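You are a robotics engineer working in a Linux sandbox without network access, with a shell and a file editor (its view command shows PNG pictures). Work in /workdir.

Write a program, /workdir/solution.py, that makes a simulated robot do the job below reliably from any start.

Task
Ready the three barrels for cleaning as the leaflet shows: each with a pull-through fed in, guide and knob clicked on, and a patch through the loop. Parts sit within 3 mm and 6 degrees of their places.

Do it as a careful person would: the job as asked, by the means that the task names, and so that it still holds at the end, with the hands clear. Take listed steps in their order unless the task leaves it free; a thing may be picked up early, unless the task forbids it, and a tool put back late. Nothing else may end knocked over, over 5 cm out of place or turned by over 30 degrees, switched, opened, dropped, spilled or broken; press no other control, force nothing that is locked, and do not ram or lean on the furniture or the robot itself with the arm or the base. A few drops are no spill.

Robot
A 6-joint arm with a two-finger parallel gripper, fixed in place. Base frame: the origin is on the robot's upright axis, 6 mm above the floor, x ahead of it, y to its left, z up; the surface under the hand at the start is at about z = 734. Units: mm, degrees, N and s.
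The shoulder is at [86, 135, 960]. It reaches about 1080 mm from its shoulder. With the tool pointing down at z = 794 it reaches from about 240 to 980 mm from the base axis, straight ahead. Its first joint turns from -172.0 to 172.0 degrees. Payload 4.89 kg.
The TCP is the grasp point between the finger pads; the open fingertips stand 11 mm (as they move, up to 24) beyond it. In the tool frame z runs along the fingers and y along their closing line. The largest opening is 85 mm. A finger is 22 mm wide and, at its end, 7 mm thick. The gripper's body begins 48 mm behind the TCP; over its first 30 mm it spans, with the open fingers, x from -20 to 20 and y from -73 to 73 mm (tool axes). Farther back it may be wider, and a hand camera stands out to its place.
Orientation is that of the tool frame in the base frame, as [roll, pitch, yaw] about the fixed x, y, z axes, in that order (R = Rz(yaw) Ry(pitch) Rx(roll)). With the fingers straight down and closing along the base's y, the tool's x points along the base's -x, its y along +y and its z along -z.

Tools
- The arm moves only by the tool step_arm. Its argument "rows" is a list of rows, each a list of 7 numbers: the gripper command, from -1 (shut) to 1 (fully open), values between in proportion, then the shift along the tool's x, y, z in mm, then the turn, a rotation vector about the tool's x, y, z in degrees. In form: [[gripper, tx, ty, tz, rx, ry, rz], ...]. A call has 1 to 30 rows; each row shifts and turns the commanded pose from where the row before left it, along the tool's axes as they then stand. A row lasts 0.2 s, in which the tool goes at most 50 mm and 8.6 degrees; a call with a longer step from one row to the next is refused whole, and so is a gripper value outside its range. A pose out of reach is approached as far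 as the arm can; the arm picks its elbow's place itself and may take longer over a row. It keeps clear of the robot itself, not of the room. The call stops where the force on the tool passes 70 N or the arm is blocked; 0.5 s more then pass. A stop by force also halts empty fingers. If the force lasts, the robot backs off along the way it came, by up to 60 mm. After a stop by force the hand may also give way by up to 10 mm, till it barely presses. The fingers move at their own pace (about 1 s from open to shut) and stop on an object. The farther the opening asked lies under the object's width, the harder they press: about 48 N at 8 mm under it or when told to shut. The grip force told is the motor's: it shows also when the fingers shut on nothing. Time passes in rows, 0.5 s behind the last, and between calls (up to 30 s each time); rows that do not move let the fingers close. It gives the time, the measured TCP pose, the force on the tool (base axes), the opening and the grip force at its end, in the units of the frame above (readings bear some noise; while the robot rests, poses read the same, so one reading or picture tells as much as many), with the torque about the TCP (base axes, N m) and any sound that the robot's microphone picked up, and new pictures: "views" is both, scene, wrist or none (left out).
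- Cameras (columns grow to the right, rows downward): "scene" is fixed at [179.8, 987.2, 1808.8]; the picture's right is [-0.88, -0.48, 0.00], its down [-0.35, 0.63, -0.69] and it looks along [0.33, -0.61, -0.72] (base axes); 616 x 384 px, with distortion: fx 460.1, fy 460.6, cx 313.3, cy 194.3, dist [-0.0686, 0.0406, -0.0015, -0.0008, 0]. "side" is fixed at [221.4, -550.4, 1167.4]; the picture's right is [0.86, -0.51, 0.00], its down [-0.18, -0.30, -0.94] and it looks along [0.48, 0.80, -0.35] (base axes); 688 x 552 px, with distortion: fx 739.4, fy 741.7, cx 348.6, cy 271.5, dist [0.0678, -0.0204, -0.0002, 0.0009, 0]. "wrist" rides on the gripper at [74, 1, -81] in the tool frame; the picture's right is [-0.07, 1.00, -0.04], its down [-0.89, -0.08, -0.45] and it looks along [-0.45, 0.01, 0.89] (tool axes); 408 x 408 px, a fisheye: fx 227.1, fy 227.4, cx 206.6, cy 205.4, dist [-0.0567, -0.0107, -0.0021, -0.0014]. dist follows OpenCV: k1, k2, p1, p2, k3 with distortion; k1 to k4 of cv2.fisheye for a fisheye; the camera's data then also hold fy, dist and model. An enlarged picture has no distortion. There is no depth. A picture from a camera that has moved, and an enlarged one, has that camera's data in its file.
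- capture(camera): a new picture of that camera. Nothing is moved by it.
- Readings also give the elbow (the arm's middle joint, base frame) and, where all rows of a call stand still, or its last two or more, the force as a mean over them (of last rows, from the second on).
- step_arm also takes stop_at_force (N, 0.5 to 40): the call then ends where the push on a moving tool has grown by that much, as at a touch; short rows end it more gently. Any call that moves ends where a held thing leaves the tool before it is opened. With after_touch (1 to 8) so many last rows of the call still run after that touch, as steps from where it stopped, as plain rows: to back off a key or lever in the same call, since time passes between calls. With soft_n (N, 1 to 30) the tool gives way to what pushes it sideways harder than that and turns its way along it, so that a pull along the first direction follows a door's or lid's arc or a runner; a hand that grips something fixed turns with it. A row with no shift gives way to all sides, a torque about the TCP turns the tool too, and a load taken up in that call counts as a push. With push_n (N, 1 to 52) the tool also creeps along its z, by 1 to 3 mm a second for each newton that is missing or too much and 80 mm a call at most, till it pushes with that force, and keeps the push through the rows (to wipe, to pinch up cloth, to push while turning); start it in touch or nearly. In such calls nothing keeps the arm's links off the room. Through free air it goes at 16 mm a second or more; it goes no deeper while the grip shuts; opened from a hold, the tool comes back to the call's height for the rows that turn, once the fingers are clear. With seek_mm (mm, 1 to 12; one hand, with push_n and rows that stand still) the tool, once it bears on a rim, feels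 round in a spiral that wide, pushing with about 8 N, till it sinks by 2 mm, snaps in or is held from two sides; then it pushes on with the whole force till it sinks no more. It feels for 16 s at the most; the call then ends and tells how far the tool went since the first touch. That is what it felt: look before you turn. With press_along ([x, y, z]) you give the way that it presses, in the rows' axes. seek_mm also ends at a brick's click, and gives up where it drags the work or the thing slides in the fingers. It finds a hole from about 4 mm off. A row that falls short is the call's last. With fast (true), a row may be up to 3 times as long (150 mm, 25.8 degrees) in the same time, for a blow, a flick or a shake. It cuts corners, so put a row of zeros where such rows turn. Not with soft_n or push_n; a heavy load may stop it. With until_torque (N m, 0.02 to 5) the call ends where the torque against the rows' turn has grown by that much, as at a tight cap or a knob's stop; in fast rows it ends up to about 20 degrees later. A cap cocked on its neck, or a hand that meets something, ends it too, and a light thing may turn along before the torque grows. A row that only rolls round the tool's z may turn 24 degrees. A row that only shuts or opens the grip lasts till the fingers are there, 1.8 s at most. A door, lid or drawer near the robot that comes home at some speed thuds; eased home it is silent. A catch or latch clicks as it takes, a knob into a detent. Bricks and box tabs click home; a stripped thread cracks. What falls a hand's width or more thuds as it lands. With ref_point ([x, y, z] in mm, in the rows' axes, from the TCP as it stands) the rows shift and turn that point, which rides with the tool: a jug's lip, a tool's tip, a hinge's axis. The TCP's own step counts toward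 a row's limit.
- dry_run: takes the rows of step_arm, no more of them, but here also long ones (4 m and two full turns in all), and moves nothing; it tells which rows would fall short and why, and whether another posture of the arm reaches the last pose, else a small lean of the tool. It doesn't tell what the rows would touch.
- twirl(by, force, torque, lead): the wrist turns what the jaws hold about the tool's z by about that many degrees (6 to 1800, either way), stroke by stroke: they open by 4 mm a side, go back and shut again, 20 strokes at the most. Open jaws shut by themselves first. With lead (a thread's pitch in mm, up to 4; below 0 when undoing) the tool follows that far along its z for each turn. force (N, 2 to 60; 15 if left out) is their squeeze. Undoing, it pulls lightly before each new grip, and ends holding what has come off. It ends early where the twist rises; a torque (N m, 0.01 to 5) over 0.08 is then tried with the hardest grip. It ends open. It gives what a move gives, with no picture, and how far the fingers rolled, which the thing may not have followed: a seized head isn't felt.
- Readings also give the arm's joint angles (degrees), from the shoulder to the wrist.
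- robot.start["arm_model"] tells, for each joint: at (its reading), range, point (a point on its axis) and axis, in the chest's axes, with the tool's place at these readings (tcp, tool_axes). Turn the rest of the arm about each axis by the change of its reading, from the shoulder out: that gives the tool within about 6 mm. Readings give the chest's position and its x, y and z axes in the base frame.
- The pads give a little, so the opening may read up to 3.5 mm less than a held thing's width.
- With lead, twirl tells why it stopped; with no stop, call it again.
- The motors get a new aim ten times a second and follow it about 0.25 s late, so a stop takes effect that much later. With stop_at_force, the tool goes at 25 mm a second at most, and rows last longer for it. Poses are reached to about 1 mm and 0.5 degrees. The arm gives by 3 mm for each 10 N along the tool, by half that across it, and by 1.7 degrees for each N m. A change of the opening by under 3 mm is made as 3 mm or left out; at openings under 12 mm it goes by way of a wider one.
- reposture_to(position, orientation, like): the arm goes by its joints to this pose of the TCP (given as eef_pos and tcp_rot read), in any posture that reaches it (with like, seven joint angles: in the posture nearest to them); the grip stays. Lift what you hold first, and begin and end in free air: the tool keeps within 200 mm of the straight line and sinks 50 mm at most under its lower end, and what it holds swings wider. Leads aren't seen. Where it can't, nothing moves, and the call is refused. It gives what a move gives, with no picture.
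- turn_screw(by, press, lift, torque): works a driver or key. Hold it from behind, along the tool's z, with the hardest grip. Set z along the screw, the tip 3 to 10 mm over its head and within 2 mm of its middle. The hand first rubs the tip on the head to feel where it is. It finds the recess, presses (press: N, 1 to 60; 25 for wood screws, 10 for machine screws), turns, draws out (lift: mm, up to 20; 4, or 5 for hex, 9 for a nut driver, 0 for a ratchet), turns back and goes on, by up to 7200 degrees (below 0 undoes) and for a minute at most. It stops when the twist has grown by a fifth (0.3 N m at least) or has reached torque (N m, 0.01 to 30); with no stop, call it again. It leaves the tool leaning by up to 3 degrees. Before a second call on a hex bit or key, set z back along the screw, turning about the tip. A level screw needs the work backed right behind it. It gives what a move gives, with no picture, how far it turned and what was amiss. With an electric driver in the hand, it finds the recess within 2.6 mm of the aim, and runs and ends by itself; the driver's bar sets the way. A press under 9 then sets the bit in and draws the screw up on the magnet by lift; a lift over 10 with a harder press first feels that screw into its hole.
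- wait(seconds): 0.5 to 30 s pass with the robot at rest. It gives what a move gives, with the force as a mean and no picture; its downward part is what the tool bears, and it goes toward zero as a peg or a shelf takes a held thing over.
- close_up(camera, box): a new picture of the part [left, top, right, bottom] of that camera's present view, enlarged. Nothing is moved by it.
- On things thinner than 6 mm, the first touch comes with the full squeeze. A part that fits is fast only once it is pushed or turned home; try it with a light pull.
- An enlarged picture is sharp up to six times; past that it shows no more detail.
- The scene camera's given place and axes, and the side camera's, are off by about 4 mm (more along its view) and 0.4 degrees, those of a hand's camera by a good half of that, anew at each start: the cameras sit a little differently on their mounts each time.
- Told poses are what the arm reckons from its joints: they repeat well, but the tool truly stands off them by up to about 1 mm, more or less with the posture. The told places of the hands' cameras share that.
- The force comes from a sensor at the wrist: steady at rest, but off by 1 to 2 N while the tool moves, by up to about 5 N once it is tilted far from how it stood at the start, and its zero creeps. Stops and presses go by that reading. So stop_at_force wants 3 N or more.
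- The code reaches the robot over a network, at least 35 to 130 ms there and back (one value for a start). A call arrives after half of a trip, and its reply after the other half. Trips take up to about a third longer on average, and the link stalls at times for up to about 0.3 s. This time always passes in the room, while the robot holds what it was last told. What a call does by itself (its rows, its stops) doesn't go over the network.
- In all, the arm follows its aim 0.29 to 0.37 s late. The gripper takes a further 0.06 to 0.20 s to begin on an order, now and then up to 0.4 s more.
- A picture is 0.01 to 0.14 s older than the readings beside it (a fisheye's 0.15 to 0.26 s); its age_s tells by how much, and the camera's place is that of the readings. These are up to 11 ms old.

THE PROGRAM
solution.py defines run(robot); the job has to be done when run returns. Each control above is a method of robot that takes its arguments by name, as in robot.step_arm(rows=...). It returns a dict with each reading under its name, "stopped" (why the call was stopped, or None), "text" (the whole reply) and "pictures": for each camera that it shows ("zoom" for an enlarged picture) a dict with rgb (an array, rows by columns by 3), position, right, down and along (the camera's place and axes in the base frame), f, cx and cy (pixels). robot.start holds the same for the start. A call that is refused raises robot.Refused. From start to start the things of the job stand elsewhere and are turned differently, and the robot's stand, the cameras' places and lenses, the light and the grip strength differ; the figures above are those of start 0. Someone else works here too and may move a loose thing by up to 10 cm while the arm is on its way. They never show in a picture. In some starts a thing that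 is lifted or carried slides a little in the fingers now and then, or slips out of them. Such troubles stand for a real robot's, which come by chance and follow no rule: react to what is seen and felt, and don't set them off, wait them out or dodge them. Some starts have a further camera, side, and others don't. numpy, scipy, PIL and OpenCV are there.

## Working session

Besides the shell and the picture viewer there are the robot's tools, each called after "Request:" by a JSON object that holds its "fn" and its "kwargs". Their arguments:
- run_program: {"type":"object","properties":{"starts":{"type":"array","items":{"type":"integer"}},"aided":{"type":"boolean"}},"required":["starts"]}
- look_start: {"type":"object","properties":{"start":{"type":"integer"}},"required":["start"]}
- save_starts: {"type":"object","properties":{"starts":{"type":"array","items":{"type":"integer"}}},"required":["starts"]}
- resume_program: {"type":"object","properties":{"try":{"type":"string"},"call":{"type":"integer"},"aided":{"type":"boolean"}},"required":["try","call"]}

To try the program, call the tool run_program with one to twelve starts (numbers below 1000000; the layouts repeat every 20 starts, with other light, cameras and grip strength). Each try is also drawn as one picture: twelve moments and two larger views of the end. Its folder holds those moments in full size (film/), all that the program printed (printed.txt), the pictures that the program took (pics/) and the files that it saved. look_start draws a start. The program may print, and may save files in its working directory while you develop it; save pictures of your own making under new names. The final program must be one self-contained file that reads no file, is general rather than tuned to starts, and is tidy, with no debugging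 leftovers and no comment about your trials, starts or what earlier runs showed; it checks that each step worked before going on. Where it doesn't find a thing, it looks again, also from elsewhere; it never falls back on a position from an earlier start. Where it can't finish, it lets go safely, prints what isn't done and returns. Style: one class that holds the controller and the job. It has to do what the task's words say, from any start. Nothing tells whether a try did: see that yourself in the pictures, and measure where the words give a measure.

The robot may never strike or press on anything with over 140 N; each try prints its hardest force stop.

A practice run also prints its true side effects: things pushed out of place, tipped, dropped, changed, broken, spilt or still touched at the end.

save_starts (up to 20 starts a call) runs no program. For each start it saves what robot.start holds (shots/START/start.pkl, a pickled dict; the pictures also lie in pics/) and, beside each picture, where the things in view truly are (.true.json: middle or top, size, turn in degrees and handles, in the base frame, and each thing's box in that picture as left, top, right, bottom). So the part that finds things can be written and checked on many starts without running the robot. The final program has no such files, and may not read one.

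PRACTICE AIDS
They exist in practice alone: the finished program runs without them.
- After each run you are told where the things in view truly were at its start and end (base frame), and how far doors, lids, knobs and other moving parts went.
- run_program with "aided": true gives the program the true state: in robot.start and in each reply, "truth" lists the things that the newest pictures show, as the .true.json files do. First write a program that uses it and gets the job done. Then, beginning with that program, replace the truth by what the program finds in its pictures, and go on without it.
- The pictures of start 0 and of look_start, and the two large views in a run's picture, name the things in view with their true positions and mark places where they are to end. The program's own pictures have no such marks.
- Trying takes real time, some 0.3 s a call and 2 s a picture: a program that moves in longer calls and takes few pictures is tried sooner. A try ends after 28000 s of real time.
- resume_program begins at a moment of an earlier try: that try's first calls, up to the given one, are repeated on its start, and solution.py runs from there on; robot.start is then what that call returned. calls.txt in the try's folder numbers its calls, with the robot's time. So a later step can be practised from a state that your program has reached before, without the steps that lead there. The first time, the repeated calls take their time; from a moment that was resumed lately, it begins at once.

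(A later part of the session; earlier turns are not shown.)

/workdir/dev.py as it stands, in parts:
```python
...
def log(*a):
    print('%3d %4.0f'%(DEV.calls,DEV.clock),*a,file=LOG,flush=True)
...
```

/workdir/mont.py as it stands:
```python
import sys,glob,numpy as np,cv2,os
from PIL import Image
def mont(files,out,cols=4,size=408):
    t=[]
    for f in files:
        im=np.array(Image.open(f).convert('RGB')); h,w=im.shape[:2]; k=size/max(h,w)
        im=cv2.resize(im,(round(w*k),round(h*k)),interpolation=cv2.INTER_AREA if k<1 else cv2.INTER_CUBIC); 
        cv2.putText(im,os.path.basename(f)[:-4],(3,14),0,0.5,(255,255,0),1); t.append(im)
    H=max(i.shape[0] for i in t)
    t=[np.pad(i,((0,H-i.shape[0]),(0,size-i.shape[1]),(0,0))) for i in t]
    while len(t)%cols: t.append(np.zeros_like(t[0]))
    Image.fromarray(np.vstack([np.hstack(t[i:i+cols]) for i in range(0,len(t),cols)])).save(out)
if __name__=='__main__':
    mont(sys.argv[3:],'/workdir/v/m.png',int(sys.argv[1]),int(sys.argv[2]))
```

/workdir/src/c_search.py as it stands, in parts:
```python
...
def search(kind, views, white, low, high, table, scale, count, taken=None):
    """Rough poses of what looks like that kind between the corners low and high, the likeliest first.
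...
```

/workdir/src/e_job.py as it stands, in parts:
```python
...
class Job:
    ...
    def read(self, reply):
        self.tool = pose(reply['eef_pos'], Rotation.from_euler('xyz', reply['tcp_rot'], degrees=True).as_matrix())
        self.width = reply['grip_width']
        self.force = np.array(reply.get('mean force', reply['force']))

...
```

Request:
{"fn": "run_program", "kwargs": {"starts": [40,41,42,43,44,45,46,47,48,49], "aided": true}}

```text
start 40: the program ran to its end; ended at 2346 s after 1514 calls; force stops 0; side effects: none; picture: runs/035_start40/film.png
truly, at the start (base frame, mm): cleaning stand middle [753.0, 162.0, 758.0], turned -103.0 degrees; pistol barrel middle [667.0, 471.0, 757.0], turned -86.0 degrees; pull-through middle [557.0, 161.0, 757.0], turned 1.0 degrees; rolled patch middle [569.0, -37.0, 768.0], turned -85.0 degrees; pistol barrel middle [710.0, 472.0, 757.0], turned -92.0 degrees; pull-through middle [585.0, 161.0, 757.0], turned -179.0 degrees; rolled patch middle [588.0, -94.0, 768.0], turned 24.0 degrees; pistol barrel middle [772.0, 492.0, 757.0], turned -84.0 degrees; pull-through middle [616.0, 162.0, 757.0], turned 1.0 degrees; rolled patch middle [611.0, -144.0, 768.0], turned 24.0 degrees; bore guide middle [657.0, -105.0, 753.0], turned -81.0 degrees; pull knob middle [578.0, 480.0, 754.0], turned 124.0 degrees; bore guide middle [707.0, -97.0, 753.0], turned -81.0 degrees; pull knob middle [569.0, 423.0, 754.0], turned 170.0 degrees; bore guide middle [757.0, -89.0, 753.0], turned -81.0 degrees; pull knob middle [561.0, 366.0, 754.0], turned 170.0 degrees
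truly, at the end (base frame, mm): cleaning stand middle [753.0, 163.0, 758.0], turned -103.0 degrees; pistol barrel middle [807.0, 169.0, 774.0], turned -103.0 degrees; pull-through middle [802.0, 144.0, 777.0], turned 167.0 degrees; rolled patch middle [735.0, 14.0, 751.0], turned -175.0 degrees; pistol barrel middle [757.0, 179.0, 774.0], turned -103.0 degrees; pull-through middle [752.0, 155.0, 777.0], turned 167.0 degrees; rolled patch middle [627.0, 33.0, 739.0], turned 142.0 degrees; pistol barrel middle [707.0, 191.0, 774.0], turned -103.0 degrees; pull-through middle [701.0, 166.0, 777.0], turned 167.0 degrees; rolled patch middle [666.0, 491.0, 768.0], turned 21.0 degrees; bore guide middle [785.0, 71.0, 779.0], turned 174.0 degrees; pull knob middle [735.0, 316.0, 777.0], turned 167.0 degrees; bore guide middle [734.0, 81.0, 779.0], turned -145.0 degrees; pull knob middle [786.0, 305.0, 777.0], turned 110.0 degrees; bore guide middle [685.0, 93.0, 779.0], turned -76.0 degrees; pull knob middle [836.0, 294.0, 777.0], turned 167.0 degrees
371 the fingers missed the patch
421 the pull-through does not go into the bore
580 the tip does not go into the knob
637 the tip does not go into the knob
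690 the tip does not go into the knob
841 the tip does not go into the knob
928 the tip does not go into the knob
995 the tip does not go into the knob
1049 the tip does not go into the knob
1106 the tip does not go into the knob
1233 the patch is not at its place
1281 the patch is not in the fingers
1297 the fingers missed the patch
1309 the fingers missed the patch
1321 the patch is not in the fingers
1339 the patch is not in the fingers
1356 the patch is not in the fingers
1372 the fingers missed the patch
1379 the patch has moved
1391 the patch is not in the fingers
1408 the patch is not in the fingers
1452 the patch is not at its place
1512 no patch is to be seen
calls 1514 pics 461 real 2305 cpu 103

start 41: the program ran to its end; ended at 1599 s after 1059 calls; force stops 0; side effects: none; picture: runs/035_start41/film.png
truly, at the start (base frame, mm): cleaning stand middle [815.0, 237.0, 762.0], turned -90.0 degrees; pistol barrel middle [763.0, 555.0, 761.0], turned -98.0 degrees; pull-through middle [655.0, 202.0, 761.0], turned 2.0 degrees; rolled patch middle [643.0, 11.0, 771.0], turned -120.0 degrees; pistol barrel middle [812.0, 548.0, 761.0], turned -98.0 degrees; pull-through middle [684.0, 203.0, 761.0], turned 2.0 degrees; rolled patch middle [641.0, -27.0, 771.0], turned -168.0 degrees; pistol barrel middle [861.0, 541.0, 761.0], turned -98.0 degrees; pull-through middle [712.0, 204.0, 761.0], turned 2.0 degrees; rolled patch middle [643.0, -67.0, 771.0], turned 56.0 degrees; bore guide middle [734.0, -115.0, 756.0], turned 120.0 degrees; pull knob middle [622.0, 560.0, 757.0], turned 179.0 degrees; bore guide middle [781.0, -88.0, 756.0], turned 120.0 degrees; pull knob middle [621.0, 515.0, 757.0], turned 179.0 degrees; bore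 guide middle [829.0, -60.0, 756.0], turned 120.0 degrees; pull knob middle [620.0, 433.0, 757.0], turned 179.0 degrees
truly, at the end (base frame, mm): cleaning stand middle [817.0, 295.0, 762.0], turned -90.0 degrees; pistol barrel middle [866.0, 311.0, 777.0], turned -90.0 degrees; pull-through middle [866.0, 287.0, 780.0], turned 0.0 degrees; rolled patch middle [766.0, 156.0, 782.0], turned -121.0 degrees; pistol barrel middle [817.0, 312.0, 777.0], turned -90.0 degrees; pull-through middle [816.0, 258.0, 781.0], turned 179.0 degrees; rolled patch middle [866.0, 156.0, 782.0], turned -163.0 degrees; pistol barrel middle [767.0, 312.0, 777.0], turned -90.0 degrees; pull-through middle [767.0, 288.0, 780.0], turned 0.0 degrees; rolled patch middle [643.0, -67.0, 771.0], turned 56.0 degrees; bore guide middle [865.0, 215.0, 782.0], turned -129.0 degrees; pull knob middle [622.0, 560.0, 757.0], turned 179.0 degrees; bore guide middle [816.0, 215.0, 782.0], turned -42.0 degrees; pull knob middle [768.0, 435.0, 780.0], turned 166.0 degrees; bore guide middle [767.0, 216.0, 782.0], turned -41.0 degrees; pull knob middle [867.0, 434.0, 780.0], turned 20.0 degrees
418 the pull-through was not where it should be
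480 the pull-through was not where it should be
573 the loop does not stay over the cup
642 the loop does not stay over the cup
717 the loop does not stay over the cup
786 the loop does not stay over the cup
calls 1059 pics 274 real 1501 cpu 98

start 42: the program ran to its end; ended at 1281 s after 830 calls; force stops 0; side effects: none; picture: runs/035_start42/film.png
truly, at the start (base frame, mm): cleaning stand middle [841.0, 234.0, 756.0], turned -91.0 degrees; pistol barrel middle [811.0, 560.0, 755.0], turned -92.0 degrees; pull-through middle [663.0, 246.0, 756.0], turned -179.0 degrees; rolled patch middle [708.0, -11.0, 767.0], turned -132.0 degrees; pistol barrel middle [872.0, 544.0, 755.0], turned -88.0 degrees; pull-through middle [696.0, 247.0, 756.0], turned 1.0 degrees; rolled patch middle [709.0, -35.0, 767.0], turned 89.0 degrees; pistol barrel middle [923.0, 557.0, 755.0], turned -92.0 degrees; pull-through middle [729.0, 247.0, 756.0], turned 1.0 degrees; rolled patch middle [726.0, -96.0, 767.0], turned -158.0 degrees; bore guide middle [659.0, 584.0, 749.0], turned -168.0 degrees; pull knob middle [798.0, -38.0, 752.0], turned 18.0 degrees; bore guide middle [670.0, 529.0, 749.0], turned -168.0 degrees; pull knob middle [855.0, -29.0, 752.0], turned 100.0 degrees; bore guide middle [681.0, 474.0, 749.0], turned -168.0 degrees; pull knob middle [912.0, -21.0, 752.0], turned 100.0 degrees
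truly, at the end (base frame, mm): cleaning stand middle [841.0, 234.0, 756.0], turned -91.0 degrees; pistol barrel middle [897.0, 252.0, 773.0], turned -91.0 degrees; pull-through middle [897.0, 224.0, 777.0], turned 178.0 degrees; rolled patch middle [893.0, 75.0, 779.0], turned -132.0 degrees; pistol barrel middle [842.0, 253.0, 773.0], turned -92.0 degrees; pull-through middle [841.0, 228.0, 777.0], turned 178.0 degrees; rolled patch middle [678.0, -8.0, 736.0], turned -158.0 degrees; pistol barrel middle [786.0, 253.0, 773.0], turned -92.0 degrees; pull-through middle [785.0, 225.0, 777.0], turned -1.0 degrees; rolled patch middle [782.0, 77.0, 779.0], turned -160.0 degrees; bore guide middle [783.0, 144.0, 779.0], turned -4.0 degrees; pull knob middle [901.0, 390.0, 777.0], turned 44.0 degrees; bore guide middle [839.0, 144.0, 779.0], turned -101.0 degrees; pull knob middle [846.0, 395.0, 777.0], turned 178.0 degrees; bore guide middle [895.0, 143.0, 779.0], turned -40.0 degrees; pull knob middle [790.0, 391.0, 777.0], turned 126.0 degrees
564 the tip does not go into the knob
732 the patch does not go through the loop into the cup
800 no patch is to be seen
calls 830 pics 279 real 1305 cpu 60

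start 43: the program ran to its end; ended at 1121 s after 717 calls; force stops 0; side effects: none; picture: runs/035_start43/film.png
truly, at the start (base frame, mm): cleaning stand middle [792.0, 230.0, 766.0], turned -79.0 degrees; pistol barrel middle [688.0, 510.0, 764.0], turned -76.0 degrees; pull-through middle [606.0, 156.0, 765.0], turned 2.0 degrees; rolled patch middle [697.0, -60.0, 775.0], turned 39.0 degrees; pistol barrel middle [735.0, 522.0, 764.0], turned -76.0 degrees; pull-through middle [635.0, 157.0, 765.0], turned 2.0 degrees; rolled patch middle [698.0, -84.0, 775.0], turned 176.0 degrees; pistol barrel middle [783.0, 533.0, 764.0], turned -76.0 degrees; pull-through middle [663.0, 158.0, 765.0], turned 2.0 degrees; rolled patch middle [695.0, -141.0, 775.0], turned -44.0 degrees; bore guide middle [813.0, -119.0, 761.0], turned 83.0 degrees; pull knob middle [611.0, 551.0, 762.0], turned -177.0 degrees; bore guide middle [866.0, -105.0, 760.0], turned -81.0 degrees; pull knob middle [614.0, 488.0, 762.0], turned -177.0 degrees; bore guide middle [920.0, -96.0, 760.0], turned -81.0 degrees; pull knob middle [617.0, 426.0, 762.0], turned -177.0 degrees
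truly, at the end (base frame, mm): cleaning stand middle [792.0, 231.0, 766.0], turned -79.0 degrees; pistol barrel middle [837.0, 256.0, 780.0], turned -79.0 degrees; pull-through middle [842.0, 233.0, 784.0], turned 12.0 degrees; rolled patch middle [866.0, 105.0, 785.0], turned 54.0 degrees; pistol barrel middle [789.0, 246.0, 780.0], turned -79.0 degrees; pull-through middle [794.0, 223.0, 784.0], turned 12.0 degrees; rolled patch middle [819.0, 96.0, 785.0], turned -172.0 degrees; pistol barrel middle [741.0, 238.0, 780.0], turned -79.0 degrees; pull-through middle [745.0, 215.0, 784.0], turned 12.0 degrees; rolled patch middle [771.0, 87.0, 785.0], turned -44.0 degrees; bore guide middle [855.0, 163.0, 786.0], turned -115.0 degrees; pull knob middle [718.0, 357.0, 783.0], turned 141.0 degrees; bore guide middle [808.0, 153.0, 786.0], turned -2.0 degrees; pull knob middle [765.0, 365.0, 783.0], turned 162.0 degrees; bore guide middle [759.0, 145.0, 786.0], turned -94.0 degrees; pull knob middle [813.0, 375.0, 783.0], turned 159.0 degrees
40 stopped in row 2: the held thing left the tool; the commanded pose is now the measured one
608 the fingers missed the patch
650 the fingers missed the patch
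calls 717 pics 243 real 1169 cpu 58

start 44: the program ran to its end; ended at 433 s after 274 calls; force stops 1, the hardest at 70 N; side effects: none; picture: runs/035_start44/film.png
truly, at the start (base frame, mm): cleaning stand middle [860.0, 193.0, 761.0], turned -82.0 degrees; pistol barrel middle [827.0, 490.0, 760.0], turned -75.0 degrees; pull-through middle [683.0, 161.0, 761.0], turned 176.0 degrees; rolled patch middle [705.0, -62.0, 771.0], turned -66.0 degrees; pistol barrel middle [874.0, 502.0, 760.0], turned -75.0 degrees; pull-through middle [711.0, 159.0, 761.0], turned 176.0 degrees; rolled patch middle [662.0, -109.0, 771.0], turned 178.0 degrees; pistol barrel middle [921.0, 515.0, 760.0], turned -75.0 degrees; pull-through middle [740.0, 157.0, 761.0], turned -4.0 degrees; rolled patch middle [692.0, -125.0, 771.0], turned 16.0 degrees; bore guide middle [709.0, 615.0, 757.0], turned 8.0 degrees; pull knob middle [777.0, -114.0, 758.0], turned 124.0 degrees; bore guide middle [716.0, 562.0, 757.0], turned 6.0 degrees; pull knob middle [828.0, -81.0, 758.0], turned 124.0 degrees; bore guide middle [723.0, 509.0, 757.0], turned 8.0 degrees; pull knob middle [878.0, -48.0, 758.0], turned 124.0 degrees
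truly, at the end (base frame, mm): cleaning stand middle [860.0, 193.0, 761.0], turned -82.0 degrees; pistol barrel middle [906.0, 215.0, 776.0], turned -82.0 degrees; pull-through middle [683.0, 161.0, 761.0], turned 176.0 degrees; rolled patch middle [705.0, -62.0, 771.0], turned -66.0 degrees; pistol barrel middle [858.0, 209.0, 776.0], turned -82.0 degrees; pull-through middle [711.0, 159.0, 761.0], turned 176.0 degrees; rolled patch middle [662.0, -109.0, 771.0], turned 178.0 degrees; pistol barrel middle [805.0, 201.0, 782.0], turned -172.0 degrees; pull-through middle [740.0, 157.0, 761.0], turned -4.0 degrees; rolled patch middle [692.0, -125.0, 771.0], turned 16.0 degrees; bore guide middle [719.0, 642.0, 757.0], turned 146.0 degrees; pull knob middle [777.0, -114.0, 758.0], turned 124.0 degrees; bore guide middle [718.0, 555.0, 757.0], turned 94.0 degrees; pull knob middle [828.0, -81.0, 758.0], turned 124.0 degrees; bore guide middle [725.0, 534.0, 757.0], turned 146.0 degrees; pull knob middle [878.0, -48.0, 758.0], turned 124.0 degrees
114 stopped in row 2: the held thing left the tool; the commanded pose is now the measured one
178 stopped in row 3: the force on the tool passed its limit at 70 N (the readings are from after the stop); the commanded pose is now the measured one
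195 stopped in row 1: the held thing left the tool; the commanded pose is now the measured one
205 stopped in row 1: the held thing left the tool; the commanded pose is now the measured one
215 stopped in row 1: the held thing left the tool; the commanded pose is now the measured one
220 the guide lies where it cannot be gripped
224 the guide lies where it cannot be gripped
228 the guide lies where it cannot be gripped
232 the guide lies where it cannot be gripped
236 the guide lies where it cannot be gripped
240 the guide lies where it cannot be gripped
244 the guide lies where it cannot be gripped
248 the guide lies where it cannot be gripped
252 the guide lies where it cannot be gripped
256 the guide lies where it cannot be gripped
260 the guide lies where it cannot be gripped
264 the guide lies where it cannot be gripped
268 the guide lies where it cannot be gripped
272 the guide lies where it cannot be gripped
calls 274 pics 120 real 342 cpu 29

start 45: the program ran to its end; ended at 1260 s after 873 calls; force stops 0; side effects: none; picture: runs/035_start45/film.png
truly, at the start (base frame, mm): cleaning stand middle [843.0, 253.0, 774.0], turned -83.0 degrees; pistol barrel middle [801.0, 574.0, 773.0], turned -88.0 degrees; pull-through middle [657.0, 264.0, 774.0], turned -177.0 degrees; rolled patch middle [666.0, 67.0, 785.0], turned 42.0 degrees; pistol barrel middle [855.0, 576.0, 773.0], turned -88.0 degrees; pull-through middle [690.0, 265.0, 774.0], turned 3.0 degrees; rolled patch middle [648.0, 8.0, 785.0], turned 19.0 degrees; pistol barrel middle [910.0, 577.0, 773.0], turned -88.0 degrees; pull-through middle [721.0, 267.0, 774.0], turned 3.0 degrees; rolled patch middle [663.0, -34.0, 785.0], turned -168.0 degrees; bore guide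 middle [751.0, -86.0, 769.0], turned -76.0 degrees; pull knob middle [685.0, 611.0, 769.0], turned -1.0 degrees; bore guide middle [682.0, 499.0, 769.0], turned -159.0 degrees; pull knob middle [683.0, 555.0, 769.0], turned -1.0 degrees; bore guide middle [848.0, -43.0, 769.0], turned -56.0 degrees; pull knob middle [800.0, -64.0, 769.0], turned 115.0 degrees
truly, at the end (base frame, mm): cleaning stand middle [843.0, 253.0, 774.0], turned -83.0 degrees; pistol barrel middle [895.0, 277.0, 791.0], turned -83.0 degrees; pull-through middle [898.0, 251.0, 795.0], turned -174.0 degrees; rolled patch middle [806.0, 95.0, 796.0], turned 37.0 degrees; pistol barrel middle [841.0, 272.0, 791.0], turned -83.0 degrees; pull-through middle [844.0, 245.0, 795.0], turned 7.0 degrees; rolled patch middle [914.0, 108.0, 796.0], turned 20.0 degrees; pistol barrel middle [787.0, 264.0, 791.0], turned -83.0 degrees; pull-through middle [790.0, 238.0, 795.0], turned 7.0 degrees; rolled patch middle [860.0, 102.0, 796.0], turned -156.0 degrees; bore guide middle [907.0, 172.0, 796.0], turned -131.0 degrees; pull knob middle [770.0, 399.0, 794.0], turned 147.0 degrees; bore guide middle [799.0, 159.0, 796.0], turned 4.0 degrees; pull knob middle [826.0, 406.0, 794.0], turned 157.0 degrees; bore guide middle [853.0, 167.0, 796.0], turned -124.0 degrees; pull knob middle [879.0, 412.0, 794.0], turned 47.0 degrees
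77 stopped in row 4: the held thing left the tool; the commanded pose is now the measured one
327 the pull-through does not go into the bore
688 stopped in row 4: the held thing left the tool; the commanded pose is now the measured one
702 the patch is not in the fingers
778 the patch is not at its place
789 stopped in row 4: the held thing left the tool; the commanded pose is now the measured one
871 no patch is to be seen
calls 873 pics 303 real 1242 cpu 61

start 46: the program ran to its end; ended at 1692 s after 1087 calls; force stops 0; side effects: none; picture: runs/035_start46/film.png
truly, at the start (base frame, mm): cleaning stand middle [841.0, 208.0, 757.0], turned -92.0 degrees; pistol barrel middle [739.0, 524.0, 756.0], turned -87.0 degrees; pull-through middle [654.0, 209.0, 756.0], turned 3.0 degrees; rolled patch middle [695.0, -40.0, 768.0], turned -76.0 degrees; pistol barrel middle [794.0, 527.0, 756.0], turned -87.0 degrees; pull-through middle [685.0, 211.0, 756.0], turned 3.0 degrees; rolled patch middle [712.0, -111.0, 768.0], turned 2.0 degrees; pistol barrel middle [849.0, 530.0, 756.0], turned -87.0 degrees; pull-through middle [717.0, 213.0, 756.0], turned 3.0 degrees; rolled patch middle [724.0, -159.0, 768.0], turned -23.0 degrees; bore guide middle [615.0, 558.0, 751.0], turned -175.0 degrees; pull knob middle [836.0, -28.0, 751.0], turned -79.0 degrees; bore guide middle [621.0, 509.0, 751.0], turned -173.0 degrees; pull knob middle [892.0, -16.0, 751.0], turned -79.0 degrees; bore guide middle [627.0, 459.0, 751.0], turned -172.0 degrees; pull knob middle [949.0, -4.0, 751.0], turned -79.0 degrees
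truly, at the end (base frame, mm): cleaning stand middle [841.0, 208.0, 757.0], turned -92.0 degrees; pistol barrel middle [897.0, 224.0, 774.0], turned -92.0 degrees; pull-through middle [896.0, 198.0, 778.0], turned 177.0 degrees; rolled patch middle [890.0, 53.0, 779.0], turned -76.0 degrees; pistol barrel middle [841.0, 227.0, 774.0], turned -92.0 degrees; pull-through middle [841.0, 200.0, 778.0], turned 178.0 degrees; rolled patch middle [812.0, 59.0, 749.0], turned -166.0 degrees; pistol barrel middle [787.0, 229.0, 774.0], turned -92.0 degrees; pull-through middle [786.0, 203.0, 778.0], turned -1.0 degrees; rolled patch middle [652.0, -120.0, 737.0], turned 170.0 degrees; bore guide middle [783.0, 122.0, 780.0], turned -37.0 degrees; pull knob middle [903.0, 361.0, 777.0], turned 178.0 degrees; bore guide middle [838.0, 120.0, 780.0], turned -31.0 degrees; pull knob middle [845.0, 364.0, 777.0], turned 178.0 degrees; bore guide middle [892.0, 118.0, 780.0], turned -50.0 degrees; pull knob middle [792.0, 366.0, 777.0], turned 151.0 degrees
472 the tip does not go into the knob
526 the tip does not go into the knob
710 the fingers missed the patch
770 the patch does not go through the loop into the cup
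835 the patch is not at its place
889 the patch does not go through the loop into the cup
957 the patch does not go through the loop into the cup
1025 no patch is to be seen
1085 no patch is to be seen
calls 1087 pics 363 real 1743 cpu 71

start 47: the program ran to its end; ended at 1156 s after 798 calls; force stops 0; side effects: none; picture: runs/035_start47/film.png
truly, at the start (base frame, mm): cleaning stand middle [792.0, 200.0, 767.0], turned -98.0 degrees; pistol barrel middle [693.0, 515.0, 766.0], turned -101.0 degrees; pull-through middle [570.0, 216.0, 766.0], turned 173.0 degrees; rolled patch middle [569.0, -44.0, 777.0], turned 18.0 degrees; pistol barrel middle [743.0, 505.0, 766.0], turned -101.0 degrees; pull-through middle [599.0, 212.0, 766.0], turned 173.0 degrees; rolled patch middle [551.0, -58.0, 777.0], turned -71.0 degrees; pistol barrel middle [793.0, 495.0, 766.0], turned -101.0 degrees; pull-through middle [629.0, 208.0, 766.0], turned -7.0 degrees; rolled patch middle [549.0, -99.0, 777.0], turned 18.0 degrees; bore guide middle [734.0, -81.0, 761.0], turned -87.0 degrees; pull knob middle [610.0, 576.0, 762.0], turned 180.0 degrees; bore guide middle [788.0, -77.0, 761.0], turned -87.0 degrees; pull knob middle [611.0, 519.0, 763.0], turned 73.0 degrees; bore guide middle [842.0, -74.0, 761.0], turned -87.0 degrees; pull knob middle [612.0, 462.0, 762.0], turned 180.0 degrees
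truly, at the end (base frame, mm): cleaning stand middle [792.0, 201.0, 767.0], turned -98.0 degrees; pistol barrel middle [845.0, 210.0, 782.0], turned -99.0 degrees; pull-through middle [842.0, 185.0, 786.0], turned 171.0 degrees; rolled patch middle [570.0, -44.0, 777.0], turned 18.0 degrees; pistol barrel middle [794.0, 218.0, 782.0], turned -98.0 degrees; pull-through middle [791.0, 195.0, 786.0], turned 171.0 degrees; rolled patch middle [821.0, 54.0, 788.0], turned -78.0 degrees; pistol barrel middle [794.0, 496.0, 765.0], turned -179.0 degrees; pull-through middle [629.0, 208.0, 766.0], turned -8.0 degrees; rolled patch middle [772.0, 59.0, 788.0], turned 33.0 degrees; bore guide middle [831.0, 112.0, 788.0], turned -10.0 degrees; pull knob middle [610.0, 576.0, 763.0], turned 179.0 degrees; bore guide middle [780.0, 120.0, 788.0], turned -85.0 degrees; pull knob middle [812.0, 346.0, 785.0], turned 156.0 degrees; bore guide middle [841.0, -74.0, 761.0], turned 3.0 degrees; pull knob middle [865.0, 336.0, 785.0], turned 171.0 degrees
114 stopped in row 2: the held thing left the tool; the commanded pose is now the measured one
195 no barrel is to be seen
285 the pull-through does not go into the bore
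588 the patch is not at its place
599 the fingers missed the patch
658 the patch does not go through the loop into the cup
675 the fingers missed the patch
734 the patch does not go through the loop into the cup
753 the fingers missed the patch
763 the fingers missed the patch
calls 798 pics 273 real 1239 cpu 61

start 48: the program ran to its end; ended at 2219 s after 1329 calls; force stops 0; side effects: none; picture: runs/035_start48/film.png
truly, at the start (base frame, mm): cleaning stand middle [837.0, 244.0, 769.0], turned -86.0 degrees; pistol barrel middle [794.0, 541.0, 767.0], turned -93.0 degrees; pull-through middle [645.0, 253.0, 768.0], turned -174.0 degrees; rolled patch middle [792.0, -31.0, 778.0], turned 31.0 degrees; pistol barrel middle [844.0, 538.0, 767.0], turned -93.0 degrees; pull-through middle [675.0, 256.0, 768.0], turned 6.0 degrees; rolled patch middle [739.0, -58.0, 778.0], turned 137.0 degrees; pistol barrel middle [894.0, 535.0, 767.0], turned -93.0 degrees; pull-through middle [704.0, 259.0, 768.0], turned 6.0 degrees; rolled patch middle [746.0, -88.0, 778.0], turned 83.0 degrees; bore guide middle [859.0, 4.0, 763.0], turned -96.0 degrees; pull knob middle [641.0, 576.0, 764.0], turned -167.0 degrees; bore guide middle [916.0, 23.0, 763.0], turned -95.0 degrees; pull knob middle [653.0, 519.0, 764.0], turned -162.0 degrees; bore guide middle [968.0, -7.0, 763.0], turned 24.0 degrees; pull knob middle [669.0, 450.0, 764.0], turned -167.0 degrees
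truly, at the end (base frame, mm): cleaning stand middle [837.0, 291.0, 769.0], turned -88.0 degrees; pistol barrel middle [886.0, 309.0, 784.0], turned -88.0 degrees; pull-through middle [887.0, 285.0, 787.0], turned -178.0 degrees; rolled patch middle [842.0, 151.0, 789.0], turned 92.0 degrees; pistol barrel middle [836.0, 308.0, 784.0], turned -88.0 degrees; pull-through middle [837.0, 283.0, 787.0], turned 3.0 degrees; rolled patch middle [892.0, 152.0, 789.0], turned 132.0 degrees; pistol barrel middle [783.0, 304.0, 789.0], turned -177.0 degrees; pull-through middle [789.0, 260.0, 786.0], turned -172.0 degrees; rolled patch middle [778.0, -120.0, 750.0], turned 150.0 degrees; bore guide middle [890.0, 212.0, 789.0], turned -31.0 degrees; pull knob middle [642.0, 579.0, 764.0], turned -165.0 degrees; bore guide middle [839.0, 211.0, 789.0], turned -115.0 degrees; pull knob middle [831.0, 432.0, 787.0], turned 128.0 degrees; bore guide middle [791.0, 208.0, 787.0], turned 12.0 degrees; pull knob middle [880.0, 434.0, 787.0], turned 18.0 degrees
112 stopped in row 4: the held thing left the tool; the commanded pose is now the measured one
373 the pull-through does not go into the bore
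548 stopped in row 2: the held thing left the tool; the commanded pose is now the measured one
616 stopped in row 1: the held thing left the tool; the commanded pose is now the measured one
686 the pull-through was not where it should be
863 the tip does not go into the knob
933 the tip does not go into the knob
999 the tip does not go into the knob
1053 the tip does not go into the knob
1106 the tip does not go into the knob
1162 the tip does not go into the knob
1209 the fingers missed the patch
1231 the fingers missed the patch
1267 the patch is not at its place
1327 no patch is to be seen
calls 1329 pics 429 real 2221 cpu 110

start 49: the program ran to its end; ended at 1119 s after 761 calls; force stops 0; side effects: none; picture: runs/035_start49/film.png
truly, at the start (base frame, mm): cleaning stand middle [847.0, 223.0, 769.0], turned -84.0 degrees; pistol barrel middle [771.0, 581.0, 768.0], turned -80.0 degrees; pull-through middle [670.0, 235.0, 768.0], turned -180.0 degrees; rolled patch middle [736.0, 40.0, 778.0], turned 114.0 degrees; pistol barrel middle [820.0, 590.0, 768.0], turned -80.0 degrees; pull-through middle [699.0, 235.0, 768.0], turned 0.0 degrees; rolled patch middle [726.0, 16.0, 778.0], turned -121.0 degrees; pistol barrel middle [869.0, 598.0, 768.0], turned -80.0 degrees; pull-through middle [728.0, 235.0, 768.0], turned 0.0 degrees; rolled patch middle [709.0, -18.0, 778.0], turned 80.0 degrees; bore guide middle [816.0, -22.0, 763.0], turned -86.0 degrees; pull knob middle [687.0, 564.0, 765.0], turned -2.0 degrees; bore guide middle [871.0, -7.0, 763.0], turned -82.0 degrees; pull knob middle [684.0, 503.0, 765.0], turned -2.0 degrees; bore guide middle [926.0, 1.0, 763.0], turned -82.0 degrees; pull knob middle [682.0,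 443.0, 765.0], turned -2.0 degrees
truly, at the end (base frame, mm): cleaning stand middle [847.0, 224.0, 769.0], turned -84.0 degrees; pistol barrel middle [895.0, 245.0, 784.0], turned -85.0 degrees; pull-through middle [898.0, 221.0, 787.0], turned -175.0 degrees; rolled patch middle [813.0, 81.0, 789.0], turned 116.0 degrees; pistol barrel middle [845.0, 240.0, 784.0], turned -84.0 degrees; pull-through middle [848.0, 215.0, 787.0], turned 7.0 degrees; rolled patch middle [862.0, 85.0, 789.0], turned -130.0 degrees; pistol barrel middle [796.0, 235.0, 784.0], turned -84.0 degrees; pull-through middle [799.0, 210.0, 787.0], turned 6.0 degrees; rolled patch middle [912.0, 91.0, 789.0], turned 83.0 degrees; bore guide middle [904.0, 150.0, 789.0], turned -116.0 degrees; pull knob middle [784.0, 356.0, 787.0], turned 30.0 degrees; bore guide middle [855.0, 145.0, 789.0], turned -42.0 degrees; pull knob middle [832.0, 362.0, 787.0], turned 29.0 degrees; bore guide middle [806.0, 139.0, 789.0], turned -71.0 degrees; pull knob middle [883.0, 368.0, 787.0], turned 25.0 degrees
576 the tip does not go into the knob
calls 761 pics 253 real 1188 cpu 60
```

```bash
cd /workdir && for n in 43 44 45 47 48; do echo "--- $n"; grep -n -B5 -A7 'STOP.*held thing' runs/035_start$n/log.txt | grep -v MISHAP | cut -d- -f2- | cut -c1-170 | head -12; done
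```

```text
--- 43
 25   39 stock patch [698.4 -84.5 773.6] 0.83 [697.4 -60.9 773.1] 0.83 [ 695.1 -141.3  774. ] 0.83
 25   39 ===== barrel 52.9
 31   56 inspect barrel [687.9 510.2 768.1] ['0.79'] by [-0.6  0.1  0.1] [ 0.2 -0.1 -0.1] err [-0.   0.1 -0.5] d002_ins
 31   56  grasp [-23.    0.   18.2] tilt 0 roll -76 stretch 692 room 10.0  0.0s
 38   66  held 0.81  w 11.8 [ 0.   0.  -0.2] [-0.2 -0.  -0.3] err [ 0.2  0.2 -0.5] d003_held
0.3, 0.1]
 47   76 inspect barrel [690.1 511.1 768.3] ['0.82'] by [-0.5  1.8  5. ] [ 0.1 -0.1  2.2] err [ 0.1  0.1 -0.3] d004_ins
 47   76  grasp [-23.   -0.   18.2] tilt 0 roll -78 stretch 695 room 10.0  0.0s
 54   89  held 0.83  w 11.8 [-0.2  0.  -0. ] [-0.1 -0.1 -0.3] err [-0.3 -0.  -0.2] d005_held
 58   95  lane True 0.92 0.56 0.47 [0.  0.5 0. ] [0. 0. 0.] d006_lane
 60   97  held 0.84  w 11.8 [-0.  -0.1 -0.5] [ 0.  -0.5  0.1] err [-0.2  0.2 -0.7] d007_held
 62  100  held 0.85  w 11.8 [-0.  -0.  -0.3] [-0.1 -0.3  0.1] err [ 0.1 -0.2 -0.8] d008_held
--- 44
 99  138 AT barrel 0 [-0.2  1.7  0.2] [-0.1  0.   0.2]
 99  138 ===== barrel -52.9
105  146 inspect barrel [919.4 515.2 769.3] ['0.86'] by [-0.6 -0.2 -0.5] [-0.6 -0.5 -0.6] err [-1.5  0.2  4.7] d016_ins
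105  146  grasp [-22.5   0.   22.1] tilt 23 roll -85 stretch 794 room 10.0  0.0s
112  157  held 0.83  w 12.9 [ 0.3  0.  -0.2] [-0.7 -0.1 -0.1] err [-2.1 -0.   4.6] d017_held
1.6, -2.1, -0.6]
121  168 inspect barrel [920.9 518.3 763.4] ['0.38'] by [-3.5  3.3 -1.2] [1.1 0.5 4.3] err [-3.  -0.6 -2.2] d018_ins
123  171 stock barrel [923.7 518.5 771.3] 0.65
129  178 inspect barrel [924.7 519.3 767.9] ['0.44'] by [-0.4  1.1 -3.5] [ 1.2  0.4 -1.2] err [0.9 0.4 2.3] d019_ins
131  181 stock barrel [923.7 518.4 771.5] 0.68
137  188 inspect barrel [927.3 521.2 764. ] ['0.57'] by [-1.4  4.1 -7.6] [-0.2  1.6 -0.1] err [ 3.4  2.3 -1.5] d020_ins
137  188  grasp [-22.8   0.   18.2] tilt 26 roll -88 stretch 795 room 10.0  0.0s
--- 45
 63   87 AT barrel 52.9 [ 0.1 -0.4  0.3] [-0.2  0.   0.3]
 63   87 ===== barrel 0
 69   94 inspect barrel [855.6 575.9 777.4] ['0.83'] by [ 0.6 -1.2  1.2] [ 0.1 -0.3 -0.2] err [ 0.7 -0.1 -0.7] d009_ins
 69   94  grasp [-25.2  -0.   22.6] tilt 16 roll -67 stretch 792 room 10.0  0.0s
 76  103  held 0.74  w 14.3 [ 0.3 -0.1  0.2] [-0.3 -0.1  0.2] err [-0.   0.9 -0.7] d010_held
0.4, -0.4, 0.1]
 85  113 inspect barrel [856.9 576.1 777.1] ['0.83'] by [-0.3  1.2  8. ] [0.5 0.  1. ] err [ 0.9  0.1 -1. ] d011_ins
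 85  113  grasp [-25.2   0.   22.6] tilt 19 roll -68 stretch 781 room 10.0  0.0s
 94  127  held 0.80  w 14.3 [ 0.3 -0.1 -0. ] [-0.4 -0.1  0.2] err [ 0.7  0.1 -0.9] d012_held
 98  132  lane True 0.83 0.53 0.51 [-0.8 -0.2  0. ] [ 0.  0. -0.] d013_lane
100  134  held 0.80  w 14.3 [-0.1 -0.1 -0.3] [ 0.2 -0.2  0. ] err [ 0.4 -0.2 -1.4] d014_held
102  136  held 0.78  w 14.3 [ 0.1  0.2 -0.1] [-0.   0.1 -0.1] err [ 0.6 -0.1 -0.9] d015_held
--- 47
 97  134 AT barrel 0 [-0.2 -0.4  0.2] [-0.3  0.  -0.1]
 97  134 ===== barrel -52.9
103  140 inspect barrel [793.3 495.  768.3] ['0.88'] by [-0.1 -0.3  0.4] [-0.  -0.  -0.1] err [ 0.3 -0.1 -2.5] d016_ins
103  140  grasp [-24.1  -0.   18.2] tilt 0 roll -55 stretch 761 room 10.0  0.0s
112  152  held 0.84  w 12.2 [-0.1  0.  -0.1] [-0.1 -0.1  0.1] err [ 0.2  0.  -2.3] d017_held
0.2, 0.2, 0.1]
121  162 inspect barrel [796.9 493.8 763. ] ['0.32'] by [0.4 4.5 0.7] [ 1.5 -0.3  3.2] err [ 3.  -2.3 -6.8] d018_ins
123  165 stock barrel [796.8 496.  768.6] 0.62
129  172 inspect barrel [796.9 496.1 766. ] ['0.43'] by [-0.2  0.  -2.6] [ 2.5  0.6 -1.5] err [ 3.1  0.1 -3.8] d019_ins
131  176 stock barrel [796.4 495.2 770.1] 0.65
137  184 inspect barrel [796.5 492.6 765.9] ['0.38'] by [ 2.5  0.3 -4.2] [ 2.5  0.  -1.9] err [ 2.7 -3.4 -3.9] d020_ins
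139  188 stock barrel [797.4 496.4 767.2] 0.65
--- 48
 98  145 AT barrel 0 [-0.  -0.6  0.2] [-0.1 -0.   0.2]
 98  145 ===== barrel -52.9
104  152 inspect barrel [894.  536.7 772.2] ['0.85'] by [0.4 0.1 0.8] [ 0.1 -0.1 -0.2] err [ 0.   1.7 -0.5] d016_ins
104  152  grasp [-23.3  -0.   22.3] tilt 19 roll -65 stretch 789 room 10.0  0.0s
111  162  held 0.79  w 13.3 [-0.1 -0.1 -0.3] [-0.5  0.1  0.2] err [-0.1  1.7 -0.4] d017_held
0.4, -0.5, -0.2]
120  173 inspect barrel [891.7 537.1 764.6] ['0.40'] by [-0.  -2.8 -1.7] [-0.7  0.7  2.6] err [-2.4  1.1 -8.1] d018_ins
122  176 stock barrel [896.6 536.5 771.6] 0.79
128  183 inspect barrel [897.9 536.2 769.1] ['0.43'] by [ 0.3  1.3 -2.5] [-3.   1.5  0.1] err [ 3.7  0.4 -3.7] d019_ins
130  187 stock barrel [897.  537.3 771.7] 0.80
136  194 inspect barrel [900.5 537.5 765.2] ['0.46'] by [-0.2  3.4 -6.5] [ 0.2  1.3 -0.5] err [ 6.5  1.6 -7.5] d020_ins
138  198 stock barrel [896.7 537.2 771.3] 0.81
```

```bash
cd /workdir && for p in "43 40" "44 114" "45 77" "47 114" "48 112" "44 195" "44 205" "45 688" "45 789" "48 548" "48 616"; do set -- $p; echo "--- $p"; awk -v c=$2 '$1>=c-3 && $1<=c' runs/035_start$1/moves.txt | cut -c1-140; done; python3 mont.py 2 816 runs/035_start44/d018_ins.png runs/035_start47/d018_ins.png runs/035_start48/d018_ins.png runs/035_start44/d016_ins.png
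```

```text
--- 43 40
37 [693.5, 488.3, 786.4] [-179.8, -0.3, -76.3] F [0.71, -0.2, 0.23] M [-0.08, 0.09, 0.01] w 11.8 3 
39 [693.1, 488.1, 810.9] [-179.8, -0.3, -76.3] F [0.6, -0.8, -2.7] M [0.13, 0.08, 0.0] w 11.8 4 
40 [693.7, 488.2, 858.5] [-179.7, -0.3, -76.3] F [0.0, -0.3, 0.1] M [0.03, -0.02, 0.0] w 0.0 2 
--- 44 114
111 [919.2, 488.4, 786.0] [-159.2, 9.0, -72.1] F [-1.4, -1.46, 0.64] M [0.21, -0.13, 0.05] w 12.9 3 
113 [919.5, 488.0, 811.8] [-159.3, 9.0, -72.1] F [-1.4, -1.7, -3.0] M [0.23, -0.19, 0.02] w 13.3 4 
114 [918.9, 487.9, 857.9] [-159.2, 9.0, -72.1] F [-1.6, -2.1, -0.6] M [0.29, -0.23, 0.05] w 0.0 2 
--- 45 77
74 [852.4, 547.0, 795.0] [-167.7, 9.5, -86.2] F [-0.7, -0.5, 0.5] M [0.07, -0.07, -0.02] w 26.2 2 
75 [853.3, 547.4, 795.0] [-167.7, 9.5, -85.7] F [-0.69, -0.48, 0.44] M [0.0, -0.08, -0.02] w 14.3 3 
77 [852.9, 547.5, 819.9] [-167.7, 9.4, -85.7] F [-0.4, -0.4, 0.1] M [0.07, -0.05, -0.02] w 0.0 4 
--- 47 114
111 [788.6, 471.8, 786.8] [179.9, -0.2, -101.3] F [-0.1, -0.03, 0.34] M [-0.02, -0.07, 0.02] w 12.2 3 
113 [788.6, 471.7, 811.8] [179.9, -0.2, -101.3] F [0.2, 0.2, -2.7] M [-0.04, 0.01, 0.01] w 12.2 4 
114 [788.0, 471.6, 858.9] [179.9, -0.2, -101.3] F [-0.2, 0.2, 0.1] M [-0.05, -0.05, 0.0] w 0.0 2 
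--- 48 112
109 [887.5, 510.2, 790.0] [-163.5, 9.7, -90.1] F [-0.3, -0.3, 0.1] M [0.02, -0.04, 0.02] w 25.5 2 
110 [887.6, 510.0, 789.1] [-163.5, 9.6, -90.1] F [-0.51, -0.3, 0.33] M [0.01, -0.05, 0.01] w 13.3 3 
112 [888.2, 510.1, 815.1] [-163.5, 9.6, -90.1] F [-0.4, -0.5, -0.2] M [0.06, -0.05, 0.01] w 0.0 4 
--- 44 195
193 [723.5, 517.5, 784.1] [-164.2, 0.1, 6.8] F [-0.9, -0.4, -0.4] M [0.08, -0.12, -0.02] w 34.6 10 8
194 [723.5, 517.4, 784.0] [-164.1, 0.1, 6.8] F [-1.2, -0.3, -0.3] M [0.06, -0.15, -0.03] w 34.6 2 
195 [724.1, 517.3, 788.3] [-163.9, -0.1, 6.3] F [-1.12, -0.69, 2.75] M [0.1, -0.07, -0.02] w 0.0 3 
--- 44 205
203 [724.1, 520.5, 784.2] [164.0, 0.2, -174.1] F [-1.2, -0.7, -0.1] M [0.11, -0.14, -0.04] w 34.3 9 8
204 [724.3, 520.6, 784.2] [164.2, -0.3, -174.1] F [-0.6, -0.8, -0.3] M [0.14, -0.08, -0.02] w 34.3 2 
205 [725.0, 520.7, 788.7] [164.1, -0.3, -174.1] F [-0.6, -1.0, 1.29] M [0.11, -0.04, 0.01] w 0.0 3 
--- 45 688
685 [662.9, -33.8, 818.7] [-179.9, 0.5, 128.5] F [-0.1, -0.7, 0.5] M [0.1, 0.0, 0.01] w 21.7 2 
686 [662.9, -33.8, 818.7] [-179.9, 0.5, 128.5] F [-0.15, -0.74, 0.54] M [0.1, 0.02, 0.0] w 6.3 3 
688 [662.9, -33.7, 843.5] [-179.9, 0.6, 128.5] F [0.2, -0.8, -0.1] M [0.11, 0.04, 0.0] w 5.9 4 
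--- 45 789
786 [806.3, 94.8, 832.5] [-179.2, 0.8, 136.3] F [0.3, -0.6, 0.8] M [0.07, 0.05, 0.01] w 21.3 2 
787 [805.3, 94.6, 832.8] [-179.2, 0.8, 136.3] F [0.34, -0.65, 0.65] M [0.11, 0.06, 0.0] w 6.6 3 
789 [805.4, 94.5, 857.8] [-179.2, 0.8, 136.3] F [-0.1, -0.5, -0.1] M [0.07, 0.0, -0.01] w 5.2 4 
--- 48 548
545 [808.9, 4.7, 803.4] [175.3, -0.1, -85.1] F [0.3, 0.2, 0.7] M [-0.02, 0.01, 0.0] w 15.0 2 
546 [810.0, 3.8, 803.5] [175.2, 0.6, -85.1] F [0.2, 0.3, 0.9] M [-0.05, 0.01, 0.03] w 15.0 2 
547 [810.3, 4.8, 803.6] [175.6, 0.3, -85.1] F [0.2, 0.2, 0.6] M [-0.03, 0.02, 0.03] w 15.0 2 
548 [810.3, 4.8, 803.9] [175.6, 0.3, -85.1] F [0.24, 0.21, 1.05] M [-0.04, 0.02, 0.02] w 0.0 3 
--- 48 616
613 [806.9, 23.4, 803.5] [175.2, 0.0, -85.5] F [-0.2, -0.2, 0.6] M [0.0, -0.04, 0.03] w 15.0 2 
614 [807.0, 23.4, 803.5] [175.2, 0.0, -85.6] F [-0.09, -0.12, 0.76] M [-0.02, -0.03, -0.02] w 4.1 3 
615 [785.2, 135.3, 801.9] [-146.5, 0.3, -85.4] F [-1.4, -2.7, 2.1] M [0.11, 0.05, 0.09] w 0.0 9 
616 [786.9, 135.8, 801.4] [-146.6, 0.4, -85.3] F [-2.0, -2.2, 2.4] M [0.14, 0.06, 0.12] w 0.0 2 
```

View /workdir/v/m.png

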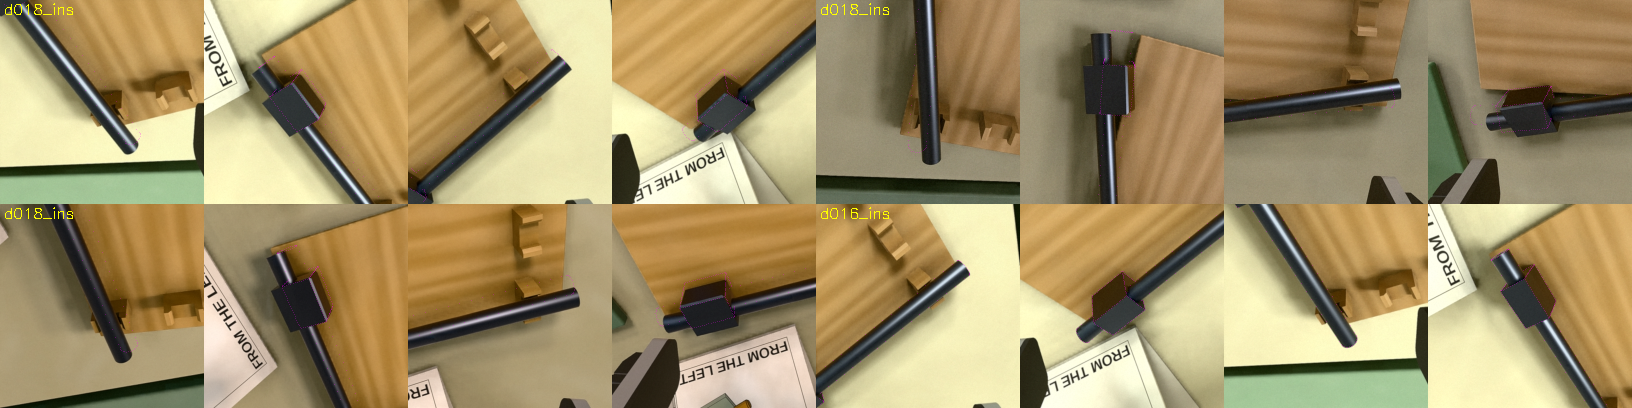

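```bash
cd /workdir && ls runs/035_start44/pics | sed -n '1,3p;60,64p'; awk '$1>=99 && $1<=107' runs/035_start44/moves.txt | cut -c1-100; python3 - <<'EOF'
import glob,re,numpy as np
for n in range(40,50):
    L=open(f'/workdir/runs/035_start{n}/log.txt').read().split('\n')
    print(n,[l[8:150] for l in L if 'calib' in l][0])
    E=[]
    for l in L:
        m=re.search(r"inspect (\S+) .*\['([\d.]+)'.*err \[(.*?)\]",l)
        if m and float(m[2])>0.6: E.append((m[1][:2],float(m[3].split()[2])))
    print('   ',' '.join('%s%.1f'%e for e in E[:24]))
EOF
```

```text
000_scene.json
000_scene.png
000_side.json
073_zoom.png
074_zoom.json
074_zoom.png
076_zoom.json
076_zoom.png
100 [866.7, 501.7, 883.2] [168.5, 9.9, 159.8] F [-1.14, -0.42, 0.13] M [0.1, -0.16, 0.0] w 85.0 10 
103 [895.0, 472.7, 885.6] [-168.7, 9.6, -98.0] F [-1.68, -0.71, -0.16] M [0.1, -0.25, 0.0] w 85.0 15
106 [901.1, 471.7, 854.0] [-158.6, 9.1, -71.5] F [-1.45, -1.18, 0.27] M [0.15, -0.17, 0.03] w 26.2 1
40  calib [753.  162.2 733.7] [  -0.    -0.  -102.7] 0.975 ['0.82', '0.95'] [-0.6 -2.4  2.6] [-0.1  0.1  0.1] err [-0.   0.2 -0.4] d001_cal
    ba-1.5 ba-1.5 ba-1.2 ba-1.6 ba-1.5 ba-1.4 gu-0.9 gu-0.4 gu-0.7 gu-0.6 gu-0.6 gu-0.4 pu-1.8 pu-1.1 pa-1.5 pa-1.7 pu-1.4 pu-0.9 kn-1.5 kn-1.1 kn-1.3 kn-1.3 kn-1.4 kn-1.1
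41  calib [815.4 237.2 738.2] [  0.    0.  -89.9] 0.936 ['0.80', '0.95'] [-1.6 -2.5  4.7] [ 0.3 -0.1  0.2] err [ 0.4  0.2 -0.9] d001_cal
    ba-2.0 ba-1.5 ba-2.1 ba-1.6 ba-1.9 ba-1.7 gu-0.9 gu-1.1 gu-0.9 gu-1.2 gu-0.9 gu-1.3 pu-1.4 pu-1.1 pu-1.1 kn-1.8 kn-1.5 pa-1.6 pa-1.2
42  calib [840.4 234.4 728.6] [ -0.   -0.  -91.2] 1.057 ['0.88', '0.96'] [-0.2 -3.   1.2] [-0.1  0.1  0.1] err [-0.6  0.4 -1.6] d001_cal
    ba-2.9 ba-2.2 ba-2.8 ba-2.3 ba-2.8 ba-2.1 gu-2.4 gu-2.5 gu-2.4 gu-2.4 gu-2.6 gu-2.2 pu-3.0 pu-3.1 pu-3.1 kn-3.3 kn-3.4 kn-3.9 kn-3.8 pa-2.7 pa-2.5 pa-0.3
43  calib [791.8 230.8 743.3] [  0.    0.  -78.6] 0.919 ['0.85', '0.94'] [-1.2 -3.4 -2.6] [-0.3  0.1 -0.1] err [-0.2  0.8 -0.2] d001_cal
    ba-0.5 ba-0.3 ba-0.6 ba-0.3 ba-0.4 ba-0.3 ba-0.3 gu-1.4 gu-1.0 gu0.1 gu-0.9 gu0.0 gu-1.2 pu-1.6 pu-1.4 pu-1.6 kn-1.5 kn-1.6 kn-1.3 pa-1.7 pa-1.4 pa-0.8 pa-1.7 pa-0.9
44  calib [859.4 193.7 744.5] [  0.    0.  -82.4] 0.913 ['0.80', '0.72'] [-0.2 -1.3 -1. ] [0.1 0.2 0. ] err [-0.6  0.7  5.9] d001_cal
    ba5.0 ba4.7 ba5.3 ba4.8 ba4.7 gu4.8 gu5.2 gu5.0 gu4.9 gu4.8 gu4.9 gu4.9 gu4.9 gu4.9 gu4.9 gu5.0 gu5.2 gu4.8 gu4.9 gu4.9 gu5.0 gu4.9 gu4.9
45  calib [842.7 253.6 749.1] [  0.    0.  -83.4] 1.026 ['0.83', '0.95'] [-2.  -0.8  1.8] [-0.  -0.1 -0. ] err [-0.3  0.6  0.2] d001_cal
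    ba-1.1 ba-1.1 ba-0.7 ba-1.0 ba-1.2 ba-0.8 ba-1.0 gu-1.0 gu-0.1 gu-0.8 gu-0.2 gu-0.5 gu-0.1 pu-1.2 pu-1.3 pu-0.9 pu-1.2 kn-0.9 kn-0.4 kn-0.8 pa-1.7 pa-2.1 pa1.8 pa-1.9
46  calib [840.9 209.2 731.2] [ -0.  -0. -92.] 1.035 ['0.84', '0.95'] [-2.2 -4.1 -5.7] [ 0.2 -0.2  0.1] err [-0.1  1.2 -0.4] d001_cal
    ba-1.6 ba-1.5 ba-1.6 ba-1.4 ba-1.7 ba-1.6 gu-1.0 gu-1.4 gu-1.4 gu-1.4 gu-1.0 gu-1.5 pu-0.8 pu-1.0 pu-1.3 kn-1.1 kn-1.3 kn-1.1 kn-1.6 pa-2.1 pa-2.0 pa-0.5 pa-1.3 pa-2.3
47  calib [791.5 200.4 742.3] [ -0.   -0.  -98.4] 0.966 ['0.81', '0.91'] [-1.7 -1.  -1. ] [ 0.  -0.   0.1] err [-0.5  0.4 -1. ] d001_cal
    ba-2.4 ba-1.4 ba-2.4 ba-1.3 ba-2.5 gu-1.1 gu-1.7 gu-1.3 gu-1.8 pu-1.5 pu-1.5 pu-2.1 kn-1.4 kn-2.2 pa-2.6 pa-0.7 pa-1.7
48  calib [837.1 246.  746.3] [  0.    0.  -85.8] 0.945 ['0.82', '0.88'] [-2.   0.8  1.6] [-0.1  0.1 -0. ] err [0.1 2.  0.4] d001_cal
    ba0.3 ba-0.1 ba-0.4 ba-0.2 ba-0.5 ba-5.8 gu0.3 gu0.5 gu0.6 gu0.5 gu0.6 gu-0.0 pu-0.5 pu-0.5 pu0.1 pa-0.2 pu-0.1 kn0.0 kn-0.2 kn0.1 kn0.1 kn0.0 kn0.2 kn0.0
49  calib [847.1 223.9 745.3] [  0.   0. -84.] 0.934 ['0.82', '0.96'] [-3.  -1.9  0.2] [ 0.   0.  -0.1] err [ 0.1  0.9 -0.8] d001_cal
    ba-1.9 ba-1.8 ba-1.4 ba-1.8 ba-1.4 ba-1.6 gu-0.3 gu-0.7 gu-0.6 gu-0.8 gu-0.4 gu-0.8 pu-1.2 pu-1.1 pu-0.8 kn-1.8 kn-1.3 kn-1.3 kn-1.2 pa-1.0 pa-1.5 pa-1.3
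```

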